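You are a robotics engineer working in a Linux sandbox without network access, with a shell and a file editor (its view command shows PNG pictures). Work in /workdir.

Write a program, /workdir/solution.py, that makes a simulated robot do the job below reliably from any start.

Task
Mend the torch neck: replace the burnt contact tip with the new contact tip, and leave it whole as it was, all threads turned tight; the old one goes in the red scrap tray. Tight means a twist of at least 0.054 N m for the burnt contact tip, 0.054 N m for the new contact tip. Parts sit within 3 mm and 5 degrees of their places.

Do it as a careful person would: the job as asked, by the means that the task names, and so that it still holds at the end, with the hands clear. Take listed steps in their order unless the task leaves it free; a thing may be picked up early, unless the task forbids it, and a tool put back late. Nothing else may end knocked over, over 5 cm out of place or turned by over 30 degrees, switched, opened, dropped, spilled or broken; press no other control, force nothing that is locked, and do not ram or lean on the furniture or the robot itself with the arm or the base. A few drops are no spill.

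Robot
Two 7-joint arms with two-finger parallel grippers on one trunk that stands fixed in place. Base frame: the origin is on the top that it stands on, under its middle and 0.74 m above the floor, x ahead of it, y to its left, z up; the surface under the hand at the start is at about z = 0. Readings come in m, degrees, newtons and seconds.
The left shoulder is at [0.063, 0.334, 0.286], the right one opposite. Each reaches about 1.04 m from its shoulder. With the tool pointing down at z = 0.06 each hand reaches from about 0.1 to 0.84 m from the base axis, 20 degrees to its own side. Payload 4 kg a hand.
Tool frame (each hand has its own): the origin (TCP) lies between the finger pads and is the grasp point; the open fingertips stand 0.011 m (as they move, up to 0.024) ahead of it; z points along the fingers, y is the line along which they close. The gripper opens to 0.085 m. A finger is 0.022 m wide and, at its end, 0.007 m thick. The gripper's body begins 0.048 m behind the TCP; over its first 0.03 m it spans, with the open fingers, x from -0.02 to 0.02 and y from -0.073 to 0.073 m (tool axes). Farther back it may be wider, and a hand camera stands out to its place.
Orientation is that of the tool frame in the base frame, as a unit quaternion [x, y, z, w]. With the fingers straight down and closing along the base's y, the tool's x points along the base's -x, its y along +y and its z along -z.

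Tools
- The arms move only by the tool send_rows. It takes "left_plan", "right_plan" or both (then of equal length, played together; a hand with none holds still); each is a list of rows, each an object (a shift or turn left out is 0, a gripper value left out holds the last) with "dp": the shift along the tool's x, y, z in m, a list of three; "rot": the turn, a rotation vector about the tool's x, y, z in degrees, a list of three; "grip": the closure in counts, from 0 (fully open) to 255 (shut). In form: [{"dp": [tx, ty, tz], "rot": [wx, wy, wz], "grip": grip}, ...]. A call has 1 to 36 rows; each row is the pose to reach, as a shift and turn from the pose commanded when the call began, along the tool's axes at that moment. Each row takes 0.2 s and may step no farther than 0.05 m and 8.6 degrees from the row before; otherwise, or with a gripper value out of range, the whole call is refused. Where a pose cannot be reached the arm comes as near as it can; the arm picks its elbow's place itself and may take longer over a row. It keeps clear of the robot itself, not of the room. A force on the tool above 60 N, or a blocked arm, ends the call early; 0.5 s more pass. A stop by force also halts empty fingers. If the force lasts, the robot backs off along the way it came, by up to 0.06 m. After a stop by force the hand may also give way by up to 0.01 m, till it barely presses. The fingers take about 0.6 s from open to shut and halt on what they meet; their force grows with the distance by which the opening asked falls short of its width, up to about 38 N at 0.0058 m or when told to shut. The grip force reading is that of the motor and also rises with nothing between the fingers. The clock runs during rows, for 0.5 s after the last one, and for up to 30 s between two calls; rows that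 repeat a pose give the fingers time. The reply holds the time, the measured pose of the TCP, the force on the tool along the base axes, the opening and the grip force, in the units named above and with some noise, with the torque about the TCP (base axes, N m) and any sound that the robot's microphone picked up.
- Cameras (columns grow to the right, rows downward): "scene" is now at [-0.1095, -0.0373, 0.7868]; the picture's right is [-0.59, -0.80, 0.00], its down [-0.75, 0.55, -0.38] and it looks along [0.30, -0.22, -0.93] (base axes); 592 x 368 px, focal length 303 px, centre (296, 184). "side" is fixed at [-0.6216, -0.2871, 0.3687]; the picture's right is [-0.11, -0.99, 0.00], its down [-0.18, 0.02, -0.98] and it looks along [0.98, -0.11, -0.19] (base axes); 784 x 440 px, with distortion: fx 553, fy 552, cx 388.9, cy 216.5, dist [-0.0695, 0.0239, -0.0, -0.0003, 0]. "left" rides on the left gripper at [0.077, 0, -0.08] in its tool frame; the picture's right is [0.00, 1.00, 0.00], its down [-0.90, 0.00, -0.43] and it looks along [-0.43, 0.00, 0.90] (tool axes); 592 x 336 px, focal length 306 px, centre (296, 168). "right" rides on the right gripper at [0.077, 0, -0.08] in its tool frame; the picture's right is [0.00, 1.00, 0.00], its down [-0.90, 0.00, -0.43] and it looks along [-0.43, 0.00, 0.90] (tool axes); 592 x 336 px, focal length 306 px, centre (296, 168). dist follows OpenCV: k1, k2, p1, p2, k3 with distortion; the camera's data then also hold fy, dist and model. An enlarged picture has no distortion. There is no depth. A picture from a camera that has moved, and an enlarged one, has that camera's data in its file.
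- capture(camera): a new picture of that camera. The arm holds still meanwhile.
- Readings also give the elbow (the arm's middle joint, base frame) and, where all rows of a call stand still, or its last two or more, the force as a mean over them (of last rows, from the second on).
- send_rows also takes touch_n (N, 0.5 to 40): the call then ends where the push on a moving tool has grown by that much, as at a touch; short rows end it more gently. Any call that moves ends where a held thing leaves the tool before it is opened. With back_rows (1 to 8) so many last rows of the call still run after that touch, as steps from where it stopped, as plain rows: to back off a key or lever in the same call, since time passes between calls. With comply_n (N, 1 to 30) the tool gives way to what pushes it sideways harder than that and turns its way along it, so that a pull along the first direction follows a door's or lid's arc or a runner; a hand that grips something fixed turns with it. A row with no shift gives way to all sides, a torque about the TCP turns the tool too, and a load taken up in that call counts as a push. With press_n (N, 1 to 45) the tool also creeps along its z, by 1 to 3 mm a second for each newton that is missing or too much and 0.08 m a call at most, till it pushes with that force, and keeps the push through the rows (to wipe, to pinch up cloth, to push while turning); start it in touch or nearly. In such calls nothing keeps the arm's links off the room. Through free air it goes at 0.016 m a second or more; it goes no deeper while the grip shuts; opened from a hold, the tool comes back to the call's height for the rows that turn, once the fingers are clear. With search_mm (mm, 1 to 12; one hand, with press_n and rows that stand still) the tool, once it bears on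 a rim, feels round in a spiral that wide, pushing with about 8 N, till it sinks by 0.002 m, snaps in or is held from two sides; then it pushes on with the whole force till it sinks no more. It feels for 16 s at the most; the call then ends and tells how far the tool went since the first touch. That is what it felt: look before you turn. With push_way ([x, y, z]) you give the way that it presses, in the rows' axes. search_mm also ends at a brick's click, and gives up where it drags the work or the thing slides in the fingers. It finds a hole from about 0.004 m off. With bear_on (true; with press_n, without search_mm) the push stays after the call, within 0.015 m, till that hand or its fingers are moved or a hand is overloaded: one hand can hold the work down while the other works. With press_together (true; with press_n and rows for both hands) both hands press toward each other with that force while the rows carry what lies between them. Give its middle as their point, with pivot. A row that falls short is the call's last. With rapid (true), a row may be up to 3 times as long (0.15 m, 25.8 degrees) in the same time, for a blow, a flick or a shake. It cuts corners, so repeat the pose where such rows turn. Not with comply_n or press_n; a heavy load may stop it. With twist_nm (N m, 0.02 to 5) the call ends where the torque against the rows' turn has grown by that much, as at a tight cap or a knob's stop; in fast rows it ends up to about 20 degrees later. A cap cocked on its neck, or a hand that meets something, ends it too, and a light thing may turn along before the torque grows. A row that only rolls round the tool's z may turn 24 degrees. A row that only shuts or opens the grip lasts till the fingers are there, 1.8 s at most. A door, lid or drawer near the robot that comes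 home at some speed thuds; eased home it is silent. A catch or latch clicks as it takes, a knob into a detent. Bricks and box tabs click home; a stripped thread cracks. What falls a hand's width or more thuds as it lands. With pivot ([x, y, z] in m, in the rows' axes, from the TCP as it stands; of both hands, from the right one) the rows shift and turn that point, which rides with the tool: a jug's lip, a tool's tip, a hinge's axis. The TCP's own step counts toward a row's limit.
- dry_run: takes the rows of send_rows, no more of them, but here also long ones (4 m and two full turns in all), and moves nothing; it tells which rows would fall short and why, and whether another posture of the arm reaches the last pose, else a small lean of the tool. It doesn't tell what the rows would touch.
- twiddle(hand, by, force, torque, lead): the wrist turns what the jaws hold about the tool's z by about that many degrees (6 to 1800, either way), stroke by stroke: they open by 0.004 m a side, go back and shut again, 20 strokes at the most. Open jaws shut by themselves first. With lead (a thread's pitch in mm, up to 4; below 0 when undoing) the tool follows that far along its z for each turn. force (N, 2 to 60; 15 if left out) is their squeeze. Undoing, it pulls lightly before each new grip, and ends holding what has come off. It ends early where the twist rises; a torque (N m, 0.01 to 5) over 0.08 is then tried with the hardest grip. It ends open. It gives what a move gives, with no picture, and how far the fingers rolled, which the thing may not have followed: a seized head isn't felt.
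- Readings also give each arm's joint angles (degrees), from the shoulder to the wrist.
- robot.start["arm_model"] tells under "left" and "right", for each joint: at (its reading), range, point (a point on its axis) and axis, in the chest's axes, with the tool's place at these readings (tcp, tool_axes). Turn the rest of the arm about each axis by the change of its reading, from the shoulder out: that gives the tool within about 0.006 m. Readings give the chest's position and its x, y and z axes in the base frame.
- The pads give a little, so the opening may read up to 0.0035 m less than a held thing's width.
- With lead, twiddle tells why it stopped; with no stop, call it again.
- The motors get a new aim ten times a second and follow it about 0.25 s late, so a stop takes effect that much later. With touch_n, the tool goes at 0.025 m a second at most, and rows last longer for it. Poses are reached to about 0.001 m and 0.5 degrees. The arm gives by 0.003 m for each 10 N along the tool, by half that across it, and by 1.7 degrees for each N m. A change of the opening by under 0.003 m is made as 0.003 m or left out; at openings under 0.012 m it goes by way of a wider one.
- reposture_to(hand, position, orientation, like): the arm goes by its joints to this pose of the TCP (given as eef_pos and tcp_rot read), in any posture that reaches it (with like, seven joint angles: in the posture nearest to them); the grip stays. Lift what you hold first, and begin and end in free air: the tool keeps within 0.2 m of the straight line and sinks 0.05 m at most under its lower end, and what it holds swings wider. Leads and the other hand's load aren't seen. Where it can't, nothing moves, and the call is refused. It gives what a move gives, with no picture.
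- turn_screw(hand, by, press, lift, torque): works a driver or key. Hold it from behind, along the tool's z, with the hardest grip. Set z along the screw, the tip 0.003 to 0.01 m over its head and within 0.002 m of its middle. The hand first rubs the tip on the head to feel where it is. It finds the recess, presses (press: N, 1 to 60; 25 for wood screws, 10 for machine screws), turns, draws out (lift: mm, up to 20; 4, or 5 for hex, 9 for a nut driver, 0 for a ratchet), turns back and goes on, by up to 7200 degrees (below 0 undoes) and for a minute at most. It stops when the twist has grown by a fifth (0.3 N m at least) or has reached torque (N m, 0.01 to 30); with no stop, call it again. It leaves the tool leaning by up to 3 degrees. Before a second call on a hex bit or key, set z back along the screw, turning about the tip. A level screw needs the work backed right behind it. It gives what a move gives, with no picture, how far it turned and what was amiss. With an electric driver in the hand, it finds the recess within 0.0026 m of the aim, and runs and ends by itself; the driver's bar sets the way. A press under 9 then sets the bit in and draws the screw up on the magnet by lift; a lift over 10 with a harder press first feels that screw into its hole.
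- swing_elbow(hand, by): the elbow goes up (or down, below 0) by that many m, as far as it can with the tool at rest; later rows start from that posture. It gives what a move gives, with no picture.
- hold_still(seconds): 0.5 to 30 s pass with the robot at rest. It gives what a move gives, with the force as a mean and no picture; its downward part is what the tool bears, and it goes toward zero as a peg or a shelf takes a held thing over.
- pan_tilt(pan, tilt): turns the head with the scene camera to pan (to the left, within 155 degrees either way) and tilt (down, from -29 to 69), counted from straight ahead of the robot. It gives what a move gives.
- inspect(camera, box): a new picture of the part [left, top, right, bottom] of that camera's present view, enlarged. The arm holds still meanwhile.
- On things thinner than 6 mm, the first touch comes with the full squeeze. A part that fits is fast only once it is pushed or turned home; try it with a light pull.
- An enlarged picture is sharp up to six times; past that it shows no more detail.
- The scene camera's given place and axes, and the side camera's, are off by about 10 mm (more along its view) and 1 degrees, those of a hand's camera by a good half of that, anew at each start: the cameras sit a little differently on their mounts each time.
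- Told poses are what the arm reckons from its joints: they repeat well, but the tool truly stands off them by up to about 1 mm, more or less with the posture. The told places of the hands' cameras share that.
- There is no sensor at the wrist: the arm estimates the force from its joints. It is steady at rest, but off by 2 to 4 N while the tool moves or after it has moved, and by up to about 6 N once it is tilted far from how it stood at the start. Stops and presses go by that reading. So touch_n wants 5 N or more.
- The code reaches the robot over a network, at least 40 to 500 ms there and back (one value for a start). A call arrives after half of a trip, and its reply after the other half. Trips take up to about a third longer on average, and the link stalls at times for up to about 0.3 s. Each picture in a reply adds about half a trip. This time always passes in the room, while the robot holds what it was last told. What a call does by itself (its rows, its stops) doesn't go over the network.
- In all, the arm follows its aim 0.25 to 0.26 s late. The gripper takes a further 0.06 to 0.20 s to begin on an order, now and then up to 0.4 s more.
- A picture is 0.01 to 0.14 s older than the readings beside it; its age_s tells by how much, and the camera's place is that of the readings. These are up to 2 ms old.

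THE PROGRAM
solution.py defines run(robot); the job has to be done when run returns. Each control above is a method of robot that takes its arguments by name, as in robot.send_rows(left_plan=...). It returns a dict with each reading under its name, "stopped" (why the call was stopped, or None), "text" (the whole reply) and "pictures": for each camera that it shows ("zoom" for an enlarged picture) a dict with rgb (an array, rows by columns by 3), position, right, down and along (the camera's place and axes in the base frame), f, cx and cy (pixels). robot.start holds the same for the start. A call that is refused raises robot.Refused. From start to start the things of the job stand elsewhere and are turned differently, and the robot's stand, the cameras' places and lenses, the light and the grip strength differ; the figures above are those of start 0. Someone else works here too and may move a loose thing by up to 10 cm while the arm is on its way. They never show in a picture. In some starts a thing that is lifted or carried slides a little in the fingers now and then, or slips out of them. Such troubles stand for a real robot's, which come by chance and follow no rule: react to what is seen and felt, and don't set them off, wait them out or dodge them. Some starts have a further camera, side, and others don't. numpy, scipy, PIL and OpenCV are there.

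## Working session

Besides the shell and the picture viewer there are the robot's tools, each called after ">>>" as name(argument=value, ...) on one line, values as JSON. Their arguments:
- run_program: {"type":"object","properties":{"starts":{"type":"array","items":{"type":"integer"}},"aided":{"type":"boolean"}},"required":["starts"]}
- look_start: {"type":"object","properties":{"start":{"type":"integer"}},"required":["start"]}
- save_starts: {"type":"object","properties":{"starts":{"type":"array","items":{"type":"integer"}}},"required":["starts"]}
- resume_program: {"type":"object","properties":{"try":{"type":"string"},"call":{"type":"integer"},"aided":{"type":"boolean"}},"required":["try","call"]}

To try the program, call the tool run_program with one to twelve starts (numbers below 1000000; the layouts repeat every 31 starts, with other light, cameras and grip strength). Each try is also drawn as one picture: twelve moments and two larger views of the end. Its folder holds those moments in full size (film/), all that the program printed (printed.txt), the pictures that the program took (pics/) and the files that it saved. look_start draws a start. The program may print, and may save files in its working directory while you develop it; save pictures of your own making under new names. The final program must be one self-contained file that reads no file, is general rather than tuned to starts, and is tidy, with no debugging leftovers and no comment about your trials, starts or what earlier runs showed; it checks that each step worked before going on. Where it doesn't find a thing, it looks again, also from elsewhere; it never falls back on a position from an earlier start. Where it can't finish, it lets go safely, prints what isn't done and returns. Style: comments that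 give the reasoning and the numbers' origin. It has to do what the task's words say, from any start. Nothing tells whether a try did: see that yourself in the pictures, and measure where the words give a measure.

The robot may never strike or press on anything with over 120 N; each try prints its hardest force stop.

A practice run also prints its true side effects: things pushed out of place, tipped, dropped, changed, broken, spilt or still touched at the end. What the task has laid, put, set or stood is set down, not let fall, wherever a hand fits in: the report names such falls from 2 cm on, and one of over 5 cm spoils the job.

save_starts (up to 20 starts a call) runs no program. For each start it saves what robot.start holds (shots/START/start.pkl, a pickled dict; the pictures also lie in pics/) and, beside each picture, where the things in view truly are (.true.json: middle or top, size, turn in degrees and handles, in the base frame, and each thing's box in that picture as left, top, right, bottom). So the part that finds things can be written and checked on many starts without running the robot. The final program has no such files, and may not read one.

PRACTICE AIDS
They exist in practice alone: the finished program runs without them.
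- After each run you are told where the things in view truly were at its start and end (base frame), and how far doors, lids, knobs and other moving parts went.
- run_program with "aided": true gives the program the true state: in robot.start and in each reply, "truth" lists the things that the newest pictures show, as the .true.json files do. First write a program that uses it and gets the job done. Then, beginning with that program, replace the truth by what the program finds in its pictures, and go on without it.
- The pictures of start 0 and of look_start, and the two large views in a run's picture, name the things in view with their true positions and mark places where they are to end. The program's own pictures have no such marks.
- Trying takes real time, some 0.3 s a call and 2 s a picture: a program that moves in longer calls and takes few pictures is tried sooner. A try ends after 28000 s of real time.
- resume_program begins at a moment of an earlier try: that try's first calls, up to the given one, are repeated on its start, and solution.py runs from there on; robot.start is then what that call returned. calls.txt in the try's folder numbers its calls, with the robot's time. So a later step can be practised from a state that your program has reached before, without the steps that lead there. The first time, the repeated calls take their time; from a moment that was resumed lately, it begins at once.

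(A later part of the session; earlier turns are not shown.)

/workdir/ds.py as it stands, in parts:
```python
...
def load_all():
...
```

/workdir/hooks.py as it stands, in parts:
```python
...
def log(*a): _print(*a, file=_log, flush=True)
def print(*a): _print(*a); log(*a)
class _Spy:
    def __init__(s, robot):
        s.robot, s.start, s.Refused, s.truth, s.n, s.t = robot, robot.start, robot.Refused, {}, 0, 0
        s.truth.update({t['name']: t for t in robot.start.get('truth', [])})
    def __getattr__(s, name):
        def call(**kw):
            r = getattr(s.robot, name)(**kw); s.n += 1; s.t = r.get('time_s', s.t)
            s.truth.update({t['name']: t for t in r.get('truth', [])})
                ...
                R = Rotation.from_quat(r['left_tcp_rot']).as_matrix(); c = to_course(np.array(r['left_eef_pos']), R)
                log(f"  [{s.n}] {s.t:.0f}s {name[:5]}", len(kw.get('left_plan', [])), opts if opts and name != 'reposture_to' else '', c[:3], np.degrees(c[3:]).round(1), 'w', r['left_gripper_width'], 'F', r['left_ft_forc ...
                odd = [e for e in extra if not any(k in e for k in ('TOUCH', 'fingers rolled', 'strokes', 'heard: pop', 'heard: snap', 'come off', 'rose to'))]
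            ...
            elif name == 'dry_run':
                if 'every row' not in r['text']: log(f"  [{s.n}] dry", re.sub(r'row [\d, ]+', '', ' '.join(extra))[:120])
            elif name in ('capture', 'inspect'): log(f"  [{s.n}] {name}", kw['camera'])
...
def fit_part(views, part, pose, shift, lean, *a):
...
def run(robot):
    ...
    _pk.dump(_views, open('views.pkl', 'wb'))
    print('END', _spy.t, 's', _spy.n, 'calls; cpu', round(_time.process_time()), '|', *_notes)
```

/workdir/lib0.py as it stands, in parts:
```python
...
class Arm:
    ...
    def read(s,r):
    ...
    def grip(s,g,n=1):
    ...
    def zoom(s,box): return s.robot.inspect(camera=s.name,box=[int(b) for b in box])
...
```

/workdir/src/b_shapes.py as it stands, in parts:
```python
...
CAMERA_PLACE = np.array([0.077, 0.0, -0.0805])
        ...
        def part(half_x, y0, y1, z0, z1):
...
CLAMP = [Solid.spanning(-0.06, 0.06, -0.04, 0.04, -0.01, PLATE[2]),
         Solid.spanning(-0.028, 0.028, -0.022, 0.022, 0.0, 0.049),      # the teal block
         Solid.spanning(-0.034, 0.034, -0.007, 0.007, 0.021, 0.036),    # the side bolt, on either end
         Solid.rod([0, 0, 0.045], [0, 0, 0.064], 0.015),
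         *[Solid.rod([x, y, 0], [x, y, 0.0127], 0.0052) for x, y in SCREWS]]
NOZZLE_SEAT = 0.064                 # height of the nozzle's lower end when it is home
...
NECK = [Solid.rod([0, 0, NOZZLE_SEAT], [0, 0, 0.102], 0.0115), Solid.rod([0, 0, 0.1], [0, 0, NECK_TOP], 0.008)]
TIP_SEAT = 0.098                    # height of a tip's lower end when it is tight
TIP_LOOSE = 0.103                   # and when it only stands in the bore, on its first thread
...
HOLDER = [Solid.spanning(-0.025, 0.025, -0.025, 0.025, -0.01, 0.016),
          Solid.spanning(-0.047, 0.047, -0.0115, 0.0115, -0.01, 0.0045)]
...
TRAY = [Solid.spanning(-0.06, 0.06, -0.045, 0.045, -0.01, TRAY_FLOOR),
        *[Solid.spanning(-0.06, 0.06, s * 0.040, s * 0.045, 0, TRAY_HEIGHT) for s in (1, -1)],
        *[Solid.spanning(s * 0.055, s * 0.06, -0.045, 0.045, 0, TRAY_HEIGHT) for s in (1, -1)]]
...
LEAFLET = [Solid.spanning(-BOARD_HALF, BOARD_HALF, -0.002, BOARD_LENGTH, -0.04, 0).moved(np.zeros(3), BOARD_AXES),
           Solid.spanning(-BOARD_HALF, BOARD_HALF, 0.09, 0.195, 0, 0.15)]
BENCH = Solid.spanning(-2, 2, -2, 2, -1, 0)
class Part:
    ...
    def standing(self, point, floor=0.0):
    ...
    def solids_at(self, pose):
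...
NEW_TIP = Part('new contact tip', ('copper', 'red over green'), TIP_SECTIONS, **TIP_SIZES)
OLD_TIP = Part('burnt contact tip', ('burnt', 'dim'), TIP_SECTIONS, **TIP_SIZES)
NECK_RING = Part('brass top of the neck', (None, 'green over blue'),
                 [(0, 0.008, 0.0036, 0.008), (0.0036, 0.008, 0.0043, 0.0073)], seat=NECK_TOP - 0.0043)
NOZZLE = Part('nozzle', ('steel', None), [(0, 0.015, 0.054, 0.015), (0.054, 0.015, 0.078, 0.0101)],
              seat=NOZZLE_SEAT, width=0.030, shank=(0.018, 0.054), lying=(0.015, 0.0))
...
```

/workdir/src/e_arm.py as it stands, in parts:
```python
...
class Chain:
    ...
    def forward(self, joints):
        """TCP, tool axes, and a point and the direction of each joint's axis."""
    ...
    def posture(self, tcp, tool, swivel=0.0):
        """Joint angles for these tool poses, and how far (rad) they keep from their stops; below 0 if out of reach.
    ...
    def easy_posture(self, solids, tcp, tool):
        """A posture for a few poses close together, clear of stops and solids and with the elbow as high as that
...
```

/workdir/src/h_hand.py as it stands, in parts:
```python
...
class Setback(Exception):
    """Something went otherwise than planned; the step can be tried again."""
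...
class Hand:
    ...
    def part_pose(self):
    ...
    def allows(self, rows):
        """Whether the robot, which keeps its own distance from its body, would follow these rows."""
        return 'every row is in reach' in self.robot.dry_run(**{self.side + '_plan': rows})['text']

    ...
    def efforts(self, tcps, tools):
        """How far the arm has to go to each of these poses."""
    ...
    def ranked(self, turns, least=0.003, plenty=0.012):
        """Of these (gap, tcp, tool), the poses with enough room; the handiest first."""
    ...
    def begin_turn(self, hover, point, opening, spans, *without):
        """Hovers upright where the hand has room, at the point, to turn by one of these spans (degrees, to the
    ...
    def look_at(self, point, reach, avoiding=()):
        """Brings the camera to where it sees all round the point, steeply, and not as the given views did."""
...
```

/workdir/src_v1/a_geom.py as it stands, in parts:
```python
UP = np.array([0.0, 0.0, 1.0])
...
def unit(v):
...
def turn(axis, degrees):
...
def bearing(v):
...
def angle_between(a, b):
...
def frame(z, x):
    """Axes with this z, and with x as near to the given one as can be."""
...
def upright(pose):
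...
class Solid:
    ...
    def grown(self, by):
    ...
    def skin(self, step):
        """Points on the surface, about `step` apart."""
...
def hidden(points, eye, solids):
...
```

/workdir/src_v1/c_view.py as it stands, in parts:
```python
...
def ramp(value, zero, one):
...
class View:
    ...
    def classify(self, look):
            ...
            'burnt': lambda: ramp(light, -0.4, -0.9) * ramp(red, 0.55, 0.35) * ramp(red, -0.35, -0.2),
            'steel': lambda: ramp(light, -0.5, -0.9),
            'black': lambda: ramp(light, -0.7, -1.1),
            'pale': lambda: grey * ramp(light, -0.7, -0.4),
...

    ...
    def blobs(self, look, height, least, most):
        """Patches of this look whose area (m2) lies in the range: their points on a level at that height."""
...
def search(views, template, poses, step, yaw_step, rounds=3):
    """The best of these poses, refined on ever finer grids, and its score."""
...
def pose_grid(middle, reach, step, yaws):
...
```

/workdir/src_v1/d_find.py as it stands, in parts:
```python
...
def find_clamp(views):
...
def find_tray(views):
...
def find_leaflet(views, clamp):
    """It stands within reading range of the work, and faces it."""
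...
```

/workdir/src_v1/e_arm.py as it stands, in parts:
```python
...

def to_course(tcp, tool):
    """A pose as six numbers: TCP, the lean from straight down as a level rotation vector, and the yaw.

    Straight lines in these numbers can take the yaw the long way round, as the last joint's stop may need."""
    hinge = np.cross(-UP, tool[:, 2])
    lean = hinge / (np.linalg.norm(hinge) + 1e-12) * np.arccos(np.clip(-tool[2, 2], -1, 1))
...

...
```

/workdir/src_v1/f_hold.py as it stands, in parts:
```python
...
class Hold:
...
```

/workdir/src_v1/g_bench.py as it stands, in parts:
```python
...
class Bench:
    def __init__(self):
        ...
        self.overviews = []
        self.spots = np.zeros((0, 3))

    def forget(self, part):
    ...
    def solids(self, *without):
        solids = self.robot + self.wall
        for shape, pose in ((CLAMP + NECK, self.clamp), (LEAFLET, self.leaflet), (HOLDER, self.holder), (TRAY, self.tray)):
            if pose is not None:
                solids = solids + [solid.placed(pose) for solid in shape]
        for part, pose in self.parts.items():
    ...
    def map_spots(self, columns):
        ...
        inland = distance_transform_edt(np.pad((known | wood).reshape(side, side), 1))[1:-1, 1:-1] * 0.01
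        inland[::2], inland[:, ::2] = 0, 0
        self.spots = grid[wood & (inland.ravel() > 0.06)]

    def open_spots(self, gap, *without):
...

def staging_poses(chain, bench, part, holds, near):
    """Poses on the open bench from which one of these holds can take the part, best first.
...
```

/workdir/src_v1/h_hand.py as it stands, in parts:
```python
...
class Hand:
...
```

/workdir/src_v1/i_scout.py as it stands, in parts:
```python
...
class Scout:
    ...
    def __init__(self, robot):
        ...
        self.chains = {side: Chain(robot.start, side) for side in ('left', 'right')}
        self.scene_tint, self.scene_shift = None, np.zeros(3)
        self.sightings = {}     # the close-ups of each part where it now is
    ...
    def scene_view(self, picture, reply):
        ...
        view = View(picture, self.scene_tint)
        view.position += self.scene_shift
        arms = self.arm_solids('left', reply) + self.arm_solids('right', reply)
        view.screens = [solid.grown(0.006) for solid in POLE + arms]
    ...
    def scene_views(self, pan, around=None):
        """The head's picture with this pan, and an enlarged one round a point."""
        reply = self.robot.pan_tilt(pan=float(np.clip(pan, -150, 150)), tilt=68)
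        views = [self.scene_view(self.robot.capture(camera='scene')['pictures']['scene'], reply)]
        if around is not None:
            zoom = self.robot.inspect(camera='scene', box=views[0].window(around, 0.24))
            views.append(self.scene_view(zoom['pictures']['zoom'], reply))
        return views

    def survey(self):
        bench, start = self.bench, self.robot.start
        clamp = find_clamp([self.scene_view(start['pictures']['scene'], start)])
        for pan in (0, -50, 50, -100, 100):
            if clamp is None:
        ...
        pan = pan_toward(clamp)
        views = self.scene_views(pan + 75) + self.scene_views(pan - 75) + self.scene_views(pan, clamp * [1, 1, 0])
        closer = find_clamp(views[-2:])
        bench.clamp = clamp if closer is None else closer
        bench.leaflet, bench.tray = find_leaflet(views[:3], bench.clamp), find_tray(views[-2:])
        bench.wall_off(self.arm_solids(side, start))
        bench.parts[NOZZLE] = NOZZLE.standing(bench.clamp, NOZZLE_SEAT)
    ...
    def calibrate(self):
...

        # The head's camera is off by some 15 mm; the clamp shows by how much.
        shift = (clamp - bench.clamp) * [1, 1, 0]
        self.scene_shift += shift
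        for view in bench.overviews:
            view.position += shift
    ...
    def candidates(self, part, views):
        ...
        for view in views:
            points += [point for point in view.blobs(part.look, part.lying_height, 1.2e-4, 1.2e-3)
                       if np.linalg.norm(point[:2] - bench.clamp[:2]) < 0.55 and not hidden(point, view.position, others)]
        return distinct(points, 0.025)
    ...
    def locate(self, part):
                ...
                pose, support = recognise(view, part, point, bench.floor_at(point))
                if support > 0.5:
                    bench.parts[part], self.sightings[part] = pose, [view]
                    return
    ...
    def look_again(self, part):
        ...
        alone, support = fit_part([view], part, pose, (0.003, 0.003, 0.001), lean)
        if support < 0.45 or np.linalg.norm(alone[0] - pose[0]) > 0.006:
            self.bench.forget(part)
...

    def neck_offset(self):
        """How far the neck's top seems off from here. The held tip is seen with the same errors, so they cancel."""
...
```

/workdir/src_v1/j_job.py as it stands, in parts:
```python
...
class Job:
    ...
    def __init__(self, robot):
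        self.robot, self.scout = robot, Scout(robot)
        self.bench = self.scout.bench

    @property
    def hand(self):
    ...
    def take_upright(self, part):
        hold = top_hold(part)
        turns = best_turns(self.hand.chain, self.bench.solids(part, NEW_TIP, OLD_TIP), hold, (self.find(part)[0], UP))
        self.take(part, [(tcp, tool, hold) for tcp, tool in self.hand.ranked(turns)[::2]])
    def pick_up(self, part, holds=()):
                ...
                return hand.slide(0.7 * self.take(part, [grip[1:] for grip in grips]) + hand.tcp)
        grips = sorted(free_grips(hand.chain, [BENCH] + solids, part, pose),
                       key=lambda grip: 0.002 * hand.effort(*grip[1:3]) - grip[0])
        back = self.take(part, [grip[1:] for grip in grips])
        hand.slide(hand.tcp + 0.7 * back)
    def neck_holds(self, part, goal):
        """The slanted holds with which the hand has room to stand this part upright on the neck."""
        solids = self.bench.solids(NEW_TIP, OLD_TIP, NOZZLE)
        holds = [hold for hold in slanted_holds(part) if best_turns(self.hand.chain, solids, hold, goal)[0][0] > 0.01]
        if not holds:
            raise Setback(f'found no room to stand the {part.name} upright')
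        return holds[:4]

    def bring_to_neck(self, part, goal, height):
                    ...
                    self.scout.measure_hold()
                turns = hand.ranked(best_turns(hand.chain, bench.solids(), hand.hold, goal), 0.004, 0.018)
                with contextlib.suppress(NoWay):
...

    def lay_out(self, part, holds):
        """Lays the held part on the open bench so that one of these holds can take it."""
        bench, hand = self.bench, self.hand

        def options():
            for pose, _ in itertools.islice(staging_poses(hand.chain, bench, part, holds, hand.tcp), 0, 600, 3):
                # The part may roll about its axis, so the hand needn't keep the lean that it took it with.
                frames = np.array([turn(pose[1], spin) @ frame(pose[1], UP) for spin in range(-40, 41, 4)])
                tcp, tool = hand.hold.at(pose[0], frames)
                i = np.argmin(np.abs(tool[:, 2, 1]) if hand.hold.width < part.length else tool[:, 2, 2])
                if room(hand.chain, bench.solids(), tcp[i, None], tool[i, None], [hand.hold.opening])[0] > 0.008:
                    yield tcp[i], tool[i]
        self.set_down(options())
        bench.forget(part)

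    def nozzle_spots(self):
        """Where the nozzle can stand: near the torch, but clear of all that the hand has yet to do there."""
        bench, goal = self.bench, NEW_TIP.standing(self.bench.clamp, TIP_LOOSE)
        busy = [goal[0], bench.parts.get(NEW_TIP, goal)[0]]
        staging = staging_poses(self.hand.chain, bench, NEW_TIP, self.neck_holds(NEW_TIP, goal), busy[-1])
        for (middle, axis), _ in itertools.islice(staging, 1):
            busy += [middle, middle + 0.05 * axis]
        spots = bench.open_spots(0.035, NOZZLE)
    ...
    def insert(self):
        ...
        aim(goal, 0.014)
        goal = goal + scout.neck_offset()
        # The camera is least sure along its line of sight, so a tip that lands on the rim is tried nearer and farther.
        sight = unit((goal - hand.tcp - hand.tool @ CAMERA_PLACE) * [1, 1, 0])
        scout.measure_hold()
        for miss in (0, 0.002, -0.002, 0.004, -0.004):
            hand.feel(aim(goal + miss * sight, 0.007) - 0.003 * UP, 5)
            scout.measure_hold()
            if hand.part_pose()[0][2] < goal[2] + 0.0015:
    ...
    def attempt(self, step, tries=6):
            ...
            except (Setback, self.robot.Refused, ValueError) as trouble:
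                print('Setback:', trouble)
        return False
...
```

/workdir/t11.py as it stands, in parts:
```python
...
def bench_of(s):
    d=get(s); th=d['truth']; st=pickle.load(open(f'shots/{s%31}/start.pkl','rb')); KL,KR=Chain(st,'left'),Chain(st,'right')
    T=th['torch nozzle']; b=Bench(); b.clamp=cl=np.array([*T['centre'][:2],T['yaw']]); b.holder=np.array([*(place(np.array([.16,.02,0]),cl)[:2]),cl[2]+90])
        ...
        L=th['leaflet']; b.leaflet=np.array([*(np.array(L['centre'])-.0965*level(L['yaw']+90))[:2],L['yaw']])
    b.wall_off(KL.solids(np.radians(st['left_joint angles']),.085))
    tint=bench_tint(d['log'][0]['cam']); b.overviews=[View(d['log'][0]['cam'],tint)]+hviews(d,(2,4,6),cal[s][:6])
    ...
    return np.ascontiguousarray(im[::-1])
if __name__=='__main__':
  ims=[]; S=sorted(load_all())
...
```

View /workdir/v/a.png

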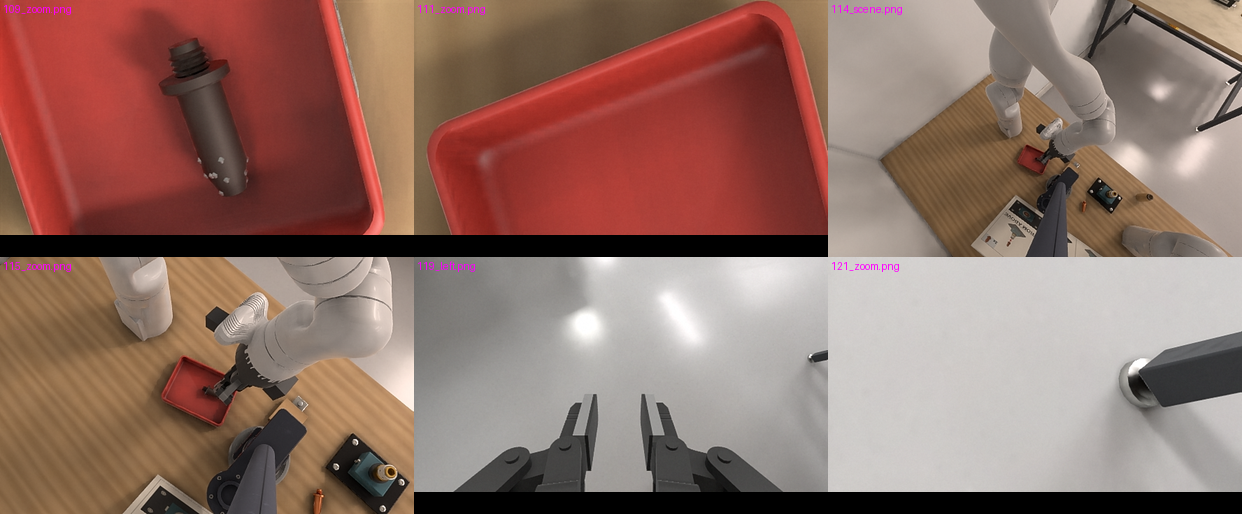

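```bash
cd /workdir && python - <<'EOF'
def sub(path, *pairs):
    s=open(path).read()
    for a,b in pairs:
        assert s.count(a)==1,(path,s.count(a),a)
        s=s.replace(a,b)
    open(path,'w').write(s)
def between(path,a,b,new):
    s=open(path).read(); i=s.index(a); j=s.index(b,i) if b else len(s); open(path,'w').write(s[:i]+new+s[j:])
open('ed.py','w').write('''def sub(path, *pairs):
    s=open(path).read()
    for a,b in pairs:
        assert s.count(a)==1,(path,s.count(a),a)
        s=s.replace(a,b)
    open(path,'w').write(s)
def between(path,a,b,new):
    s=open(path).read(); i=s.index(a); j=s.index(b,i) if b else len(s); open(path,'w').write(s[:i]+new+s[j:])
''')
sub('src/b_shapes.py',("('burnt', 'dim')","('burnt', 'short of red')"),("('steel', None)","('burnt', None)"))
sub('src/c_view.py',("""            'steel': lambda: ramp(light, -0.5, -0.9),
""","""            'short of red': lambda: -self.rgb[..., 0] / 100,
"""))

sub('src/g_bench.py',
("""        self.spots = np.zeros((0, 3))
""","""        self.surface = self.spots = np.zeros((0, 3))
"""),
("""        for shape, pose in ((CLAMP + NECK, self.clamp), (LEAFLET, self.leaflet), (HOLDER, self.holder), (TRAY, self.tray)):
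            if pose is not None:
""","""        for shape, pose in ((CLAMP, self.clamp), (NECK, self.clamp), (LEAFLET, self.leaflet),
                            (HOLDER, self.holder), (TRAY, self.tray)):
            if pose is not None and shape not in without:
"""),
("""        inland[::2], inland[:, ::2] = 0, 0
        self.spots = grid[wood & (inland.ravel() > 0.06)]
""","""        self.surface, self.spots = grid[inland.ravel() > 0.02], grid[wood & (inland.ravel() > 0.06)]

    def bears(self, point):
        return np.linalg.norm(self.surface[:, :2] - point[:2], axis=1).min() < 0.035
"""))
between('src/g_bench.py','def staging_poses',None,'''def staging_poses(chain, bench, part, holds, near, shunned=()):
    """Poses on the open bench from which one of these holds can take the part, best first and unlike each other.

    The part may roll a little when it is let go, so the neighbouring headings must do as well."""
    spots, headings, solids = bench.open_spots(0.025, part), np.arange(0, 360, 15), bench.solids(part)
    lying = [part.lying((0, 0), heading) for heading in headings]
    middles = (spots[:, None] + lying[0][0] + np.zeros((len(headings), 1))).reshape(-1, 3)
    frames = np.tile([frame(axis, UP) for _, axis in lying], (len(spots), 1, 1))
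    holds = [min(holds, key=lambda hold: hold.slant), max(holds, key=lambda hold: hold.slant)]
    each = [room(chain, solids, *hold.at(middles, frames), [hold.opening], 0.03) for hold in holds]
    gaps = np.max(each, axis=0).reshape(len(spots), len(headings))
    gaps = 0.5 * gaps + 0.5 * np.minimum(gaps, np.minimum(np.roll(gaps, 1, 1), np.roll(gaps, -1, 1)))
    way = np.linalg.norm(spots - near * [1, 1, 0], axis=1) + np.linalg.norm(spots[:, :2] - bench.clamp[:2], axis=1)
    worth = np.where(gaps > 0.006, gaps - 0.02 * way[:, None], -np.inf).ravel()

    def strike(pose):
        worth[(np.linalg.norm(middles - pose[0], axis=1) < 0.035) & (frames[..., 2] @ pose[1] > 0.9)] = -np.inf
    for pose in shunned:
        strike(pose)
    while np.isfinite(worth.max(initial=-np.inf)):
        i = np.argmax(worth)
        pose, hold = (middles[i], frames[i, :, 2]), holds[int(each[1][i] > each[0][i])]
        strike(pose)
        rolled = np.array([turn(UP, by) @ frames[i] for by in (0, -10, 10)])
        if chain.easy_posture(solids, *hold.at(pose[0], rolled)) is not None:
            yield pose
''')

sub('src/i_scout.py',
("self.scene_tint, self.scene_shift = None, np.zeros(3)","self.scene_tint = None"),
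("        view.position += self.scene_shift\n",""),
('''        """The head's picture with this pan, and an enlarged one round a point."""''','''        """The head's picture with this pan, and an enlarged one round a point.

        The head's camera is off by up to 3 cm, and differently with each pan; the clamp shows by how much."""'''),
("""            views.append(self.scene_view(zoom['pictures']['zoom'], reply))
""","""            views.append(self.scene_view(zoom['pictures']['zoom'], reply))
        clamp = self.bench.clamp
        if clamp is not None:
            seen, score = search(views, clamp_template, pose_grid(clamp, 0.056, 0.008, clamp[2:]), 0.008, 2)
            for view in views if score > 0.25 else ():
                view.position += (clamp - seen) * [1, 1, 0]
"""),
("""        views = self.scene_views(pan + 75) + self.scene_views(pan - 75) + self.scene_views(pan, clamp * [1, 1, 0])
        closer = find_clamp(views[-2:])
        bench.clamp = clamp if closer is None else closer
        bench.leaflet, bench.tray = find_leaflet(views[:3], bench.clamp), find_tray(views[-2:])
""","""        ahead = self.scene_views(pan, clamp * [1, 1, 0])
        closer = find_clamp(ahead)
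        bench.clamp = clamp if closer is None else closer
        views = self.scene_views(pan + 70) + self.scene_views(pan - 70) + ahead
        bench.leaflet, bench.tray = find_leaflet(views[:3], bench.clamp), find_tray(views)
"""),
("""        # The head's camera is off by some 15 mm; the clamp shows by how much.
        shift = (clamp - bench.clamp) * [1, 1, 0]
        self.scene_shift += shift
""","""        shift = (clamp - bench.clamp) * [1, 1, 0]
"""),
("""view.blobs(part.look, part.lying_height, 1.2e-4, 1.2e-3)
                       if np.linalg.norm(point[:2] - bench.clamp[:2]) < 0.55 and not hidden(point, view.position, others)]""",
"""view.blobs(part.look, part.lying_height, 1.2e-4, 2.5 * part.width * part.length)
                       if bench.bears(point) and not hidden(point, view.position, others)]"""),
("                if support > 0.5:\n","                if support > 0.42:\n"),
("if support < 0.45 or np.linalg.norm(alone","if support < 0.38 or np.linalg.norm(alone"),
)
between('src/i_scout.py','    def neck_offset',None,'''    def neck_offset(self, sight):
        """How far to the side the neck's top seems from here. The held tip is seen with the same errors, so
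        they cancel. Along the line of sight one picture tells too little."""
        expected, aside = NECK_RING.standing(self.bench.clamp, NECK_RING.seat), np.cross(UP, sight)
        view = self.hand.close_up(expected[0], 0.012)
        view.screens += self.hand.part.solids_at(self.hand.part_pose())
        pose, support = fit_part([view], NECK_RING, expected, 0.002, 0.1, (0.003, 0.0015, 0.0008, 0.0005))
        return aside * ((pose[0] - expected[0]) @ aside) * (support > 0.5)
''')
sub('src/j_job.py',
("""        self.bench = self.scout.bench
""","""        self.bench = self.scout.bench
        self.staged = []    # poses in which a part was laid out before
"""),
("self.bench.solids(part, NEW_TIP, OLD_TIP), hold","self.bench.solids(part, NEW_TIP, OLD_TIP, NECK), hold"),
("solids = self.bench.solids(NEW_TIP, OLD_TIP, NOZZLE)","solids = self.bench.solids(NEW_TIP, OLD_TIP, NOZZLE, NECK)"),
("""        holds = [hold for hold in slanted_holds(part) if best_turns(self.hand.chain, solids, hold, goal)[0][0] > 0.01]
        if not holds:
            raise Setback(f'found no room to stand the {part.name} upright')
        return holds[:4]
""","""        holds = slanted_holds(part)
        gaps = [min(best_turns(self.hand.chain, solids, hold, goal)[0][0], 0.012) for hold in holds]
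        return [hold for hold, gap in zip(holds, gaps) if gap > max(gaps) - 0.002]
"""),
("turns = hand.ranked(best_turns(hand.chain, bench.solids(), hand.hold, goal), 0.004, 0.018)","turns = hand.ranked(best_turns(hand.chain, bench.solids(NEW_TIP, NECK), hand.hold, goal), 0.004, 0.018)"),
("""        for (middle, axis), _ in itertools.islice(staging, 1):""","""        for middle, axis in itertools.islice(staging, 1):"""),
("""        goal = goal + scout.neck_offset()
        # The camera is least sure along its line of sight, so a tip that lands on the rim is tried nearer and farther.
        sight = unit((goal - hand.tcp - hand.tool @ CAMERA_PLACE) * [1, 1, 0])
        scout.measure_hold()
""","""        sight = unit((goal - hand.tcp - hand.tool @ CAMERA_PLACE) * [1, 1, 0])
        goal = goal + scout.neck_offset(sight)
        scout.measure_hold()
        # The camera is least sure along its line of sight, so a tip that lands on the rim is tried nearer and farther.
"""),
)
between('src/j_job.py','    def lay_out','    def nozzle_spots','''    def lay_out(self, part, holds):
        """Lays the held part on the open bench so that one of these holds can take it.

        It may be rolled about its axis, and, where the hand has no room otherwise, touch down with one end first."""
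        bench, hand = self.bench, self.hand
        solids, body = bench.solids() + [BENCH.grown(-0.002)], np.vstack([solid.skin(0.004) for solid in part.solids])
        tilts, spins = (grid.ravel() for grid in np.meshgrid([0, 10, 20, 30], range(-48, 49, 4)))

        def options():
            for pose in itertools.islice(staging_poses(hand.chain, bench, part, holds, hand.tcp, self.staged), 60):
                frames = frame(pose[1], UP) @ Rotation.from_euler('YZ', np.column_stack([-tilts, spins]), degrees=True).as_matrix()
                middles = pose[0] * [1, 1, 0] - np.outer((frames[:, 2] @ body.T).min(1), UP)
                tcp, tool = hand.hold.at(middles, frames)
                gaps = room(hand.chain, solids, tcp, tool, [hand.hold.opening])
                i = np.argmax(np.where(gaps > 0.006, 2000 * gaps - tilts - 40 * np.abs(tool[:, 2, 1]) - 10 * tool[:, 2, 2], -np.inf))
                if gaps[i] > 0.006:
                    self.staged.append(pose)
                    yield tcp[i], tool[i]
        self.set_down(options())
        bench.forget(part)

''')
EOF
sed -n '/def look_round/,/def locate_tray/p' src/i_scout.py | head -5; grep -n "effort\b\|raise_elbow\|ROLL_LIMIT\|to_course" src/*.py hooks.py
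```

```text
    def look_round(self, hints, centre, reach):
        """Yields places with the hand camera's picture of each: the hints first, then the bench round the centre."""
        def places():
            yield from hints
            unseen = self.bench.spots
src/j_job.py:77:                       key=lambda grip: 0.002 * hand.effort(*grip[1:3]) - grip[0])
hooks.py:21:                R = Rotation.from_quat(r['left_tcp_rot']).as_matrix(); c = to_course(np.array(r['left_eef_pos']), R)
```

```bash
cd /workdir && python - <<'EOF'
from ed import *
sub('src/j_job.py',("""        grips = sorted(free_grips(hand.chain, [BENCH] + solids, part, pose),
                       key=lambda grip: 0.002 * hand.effort(*grip[1:3]) - grip[0])
""","""        grips = sorted(free_grips(hand.chain, [BENCH] + solids, part, pose),
                       key=lambda grip: 0.002 * hand.efforts([grip[1]], [grip[2]])[0] - grip[0])
"""))
sub('hooks.py',("class _Spy:","""def to_course(tcp, tool):
    hinge = np.cross(-UP, tool[:, 2])
    lean = hinge / (np.linalg.norm(hinge) + 1e-12) * np.arccos(np.clip(-tool[2, 2], -1, 1))
    return np.array([*tcp, *lean[:2], np.radians(bearing(Rotation.from_rotvec(-lean).apply(tool[:, 0])))])
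class _Spy:"""),
("""            r = getattr(s.robot, name)(**kw); s.n += 1;""","""            try: r = getattr(s.robot, name)(**kw)
            except s.Refused as e: log('  REFUSED', name, str(e)[:100], np.round(kw.get('position', 0), 3), np.round(kw.get('like', 0))); s.refused += 1; raise
            s.n += 1;"""),
("robot, robot.start, robot.Refused, {}, 0, 0","robot, robot.start, robot.Refused, {}, 0, 0; s.refused = 0"),
("""'calls; cpu',""","""'calls', _spy.refused, 'refused; cpu',"""),
("""' '.join(extra))[:120])""","""' '.join(extra))[:260])"""))
EOF
cat > fake.py <<'EOF'
from t11 import *
import io,contextlib as cl_
class Fake:
    class Refused(Exception): pass
    def __init__(s,start,K):
        s.start,s.K=start,K; s.q=np.radians(start['left_joint angles']); s.w=.085; s.job=None; s.legs=0; s.dist=0
        s.tcp,s.tool=(x[0] for x in K.forward(s.q)[:2])
    def reply(s,stopped=None,text=''):
        return {'stopped':stopped,'text':text,'left_eef_pos':list(s.tcp),'left_tcp_rot':list(Rotation.from_matrix(s.tool).as_quat()),'left_joint angles':list(np.degrees(s.q)),'left_gripper_width':s.w}
    def hold_still(s,seconds): return s.reply()
    def reposture_to(s,hand,position,orientation,like):
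        s.dist+=np.abs(np.radians(like)-s.q).max(); s.legs+=1
        s.q=np.radians(like); s.tcp=np.array(position); s.tool=Rotation.from_quat(orientation).as_matrix(); return s.reply()
    def ends(s,plan):
        return np.array([s.tcp+s.tool@r.get('dp',[0,0,0]) for r in plan]),np.array([s.tool@Rotation.from_rotvec(r.get('rot',[0,0,0]),degrees=True).as_matrix() for r in plan])
    def dry_run(s,left_plan):
        q,sl=s.K.posture(*s.ends(left_plan),s.q[2]); return {'text':'every row is in reach' if sl.min()>0 else 'no'}
    def send_rows(s,left_plan,**o):
        assert len(left_plan)<=36
        if 'grip' in left_plan[-1]:
            g=left_plan[-1]['grip']; s.w=.085*(1-g/255) if g<255 else s.next_w; return s.reply()
        P,R=s.ends(left_plan); s.tcp,s.tool=P[-1],R[-1]; st=None; h=s.job.hand
        if 'touch_n' in o and h.part:
            h.tcp,h.tool=s.tcp,s.tool; pose=h.part_pose(); low=min(x.skin(.003)[:,2].min() for x in h.part.solids_at(pose))
            fl=s.job.bench.floor_at(pose[0]) if not s.job.bench.over_neck(pose) else {NOZZLE:NOZZLE_SEAT}.get(h.part,TIP_LOOSE)
            if low<fl: s.tcp=s.tcp+(fl-low)*UP; st='touch'
        q,sl=s.K.posture(s.tcp[None],s.tool[None],s.q[2])
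        if sl[0]<0: print('   !! slide out of reach',np.degrees(q[0]).round())
        s.q=q[0]; return s.reply(st)
    def twiddle(s,hand,by,lead,**o):
        s.tool=s.tool@turn(UP,by); q,sl=s.K.posture(s.tcp[None],s.tool[None],s.q[2]); s.q=q[0]; s.spans.append(by)
        return s.reply(None,'fingers rolled: 100 stopped: come off its thread rose to the torque')
def simulate(s,tip=None,seed=0,verbose=False,prepare=None):
    rng=np.random.default_rng(seed); K,b=bench_of(s); st=pickle.load(open(f'shots/{s%31}/start.pkl','rb'))
    robot=Fake(st,K); robot.spans=[]; job=Job(robot); robot.job=job; sc=job.scout; job.bench=sc.bench=b; sc.hand=hand=Hand(robot,'left',b); notes=[]
    true={NEW_TIP:tip or tips[s],NOZZLE:NOZZLE.standing(b.clamp,NOZZLE_SEAT),OLD_TIP:OLD_TIP.standing(b.clamp,TIP_SEAT)}
    b.parts[NOZZLE]=true[NOZZLE]
    class V: 
        def __init__(v): v.position=hand.tcp+hand.tool@CAMERA_PLACE
    def locate(part):
        b.forget(part)
        if not b.over_neck(true[part]): hand.look_at(true[part][0]*[1,1,0],.22)
        b.parts[part]=true[part]; sc.sightings[part]=[V()]
    sc.locate=locate; sc.look_again=lambda p:None; sc.measure_hold=lambda:None; sc.is_bare=lambda p:True; sc.neck_offset=lambda *a:np.zeros(3)
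    sc.tray_holds=lambda p:(hand.look_at(b.tray*[1,1,0],.22),True)[1]
    sc.check_tray=lambda *a:b.tray
    hand.overview=lambda **k:None; globals()['find_tray']=lambda v:b.tray; Job.scrap_old_tip.__globals__['find_tray']=lambda v:b.tray
    def rise(part,last): b.parts[part]=part.standing(b.clamp,part.seat); return 0.
    sc.rise_on_neck=rise
    g=hand.grasp
    def grasp(part,hold):
        robot.next_w=hold.width; notes.append(f'{part.name[:3]}{hold.slant:.0f}'); return g(part,hold)
    hand.grasp=grasp
    r=hand.release
    def release():
        part,pose=hand.part,hand.part_pose(); r()
        if not b.over_neck(pose) and not (part is NOZZLE and upright(pose)):
            if part is NEW_TIP: notes.append(f'@{pose[0][0]:.2f},{pose[0][1]:.2f},h{bearing(pose[1]):.0f},t{angle_between(pose[1],UP)-98:.0f}')
            pose=part.lying(pose[0]+rng.normal(0,.004,3),bearing(pose[1])+rng.normal(0,6),b.floor_at(pose[0]))
        elif part is NOZZLE and not b.over_neck(pose): notes.append(f'@{pose[0][0]:.2f},{pose[0][1]:.2f}')
        true[part]=pose
    hand.release=release
    fails=[0]; go=hand.go
    def go2(*a):
        ok=go(*a); fails[0]+=not ok; return ok
    hand.go=go2
    t=time.time(); out=io.StringIO(); done=0
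    with cl_.redirect_stdout(sys.stdout if verbose else out):
        if prepare: steps=prepare(job,true)
        else: steps=(lambda:hand.begin_turn(b.clamp*[1,1,0]+.29*UP,b.clamp*[1,1,0]+.29*UP,.085,(130,-130,90,-90)),job.get_ready,job.take_off_nozzle,job.scrap_old_tip,job.fit_new_tip,job.refit_nozzle,job.stand_clear)
        for step in steps:
            if not job.attempt(step,3): break
            done+=1
    print(s%31,'OK ' if done==len(steps) else f'FAIL{done}',f'{time.time()-t:.0f}s gofail {fails[0]} legs {robot.legs} {np.degrees(robot.dist)/20:.0f}s',robot.spans,*notes,out.getvalue().replace('\n','|').replace('Setback:','')[:300],flush=True)
if __name__=='__main__':
    S=sorted(load_all(),key=lambda s:s%31)
    for s in S:
        if len(sys.argv)<2 or str(s%31) in sys.argv[1:] or sys.argv[1]==['even','odd'][s%31%2]: simulate(s)
EOF
export OMP_NUM_THREADS=1 OPENBLAS_NUM_THREADS=1; python fake.py 2 14 & python fake.py 1 15; wait
```

```text
1 OK  9s gofail 0 legs 42 73s [-150, 150] noz0 @0.14,-0.04 bur0 new99 @0.19,-0.14,h0,t-0 new50 noz0 
2 OK  16s gofail 1 legs 47 94s [-120, 120] noz0 @0.08,-0.08 bur0 new119 @0.14,-0.18,h0,t20 new50 noz0 
15 FAIL2 7s gofail 0 legs 9 7s [] noz0  found no way to put down the nozzle| found no way to put down the nozzle| found no way to put down the nozzle|
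14 FAIL4 13s gofail 0 legs 26 30s [-120] noz0 @0.23,-0.31 bur0 new90  found no way to put down the new contact tip| found no way to put down the new contact tip| found no way to put down the new contact tip|
```

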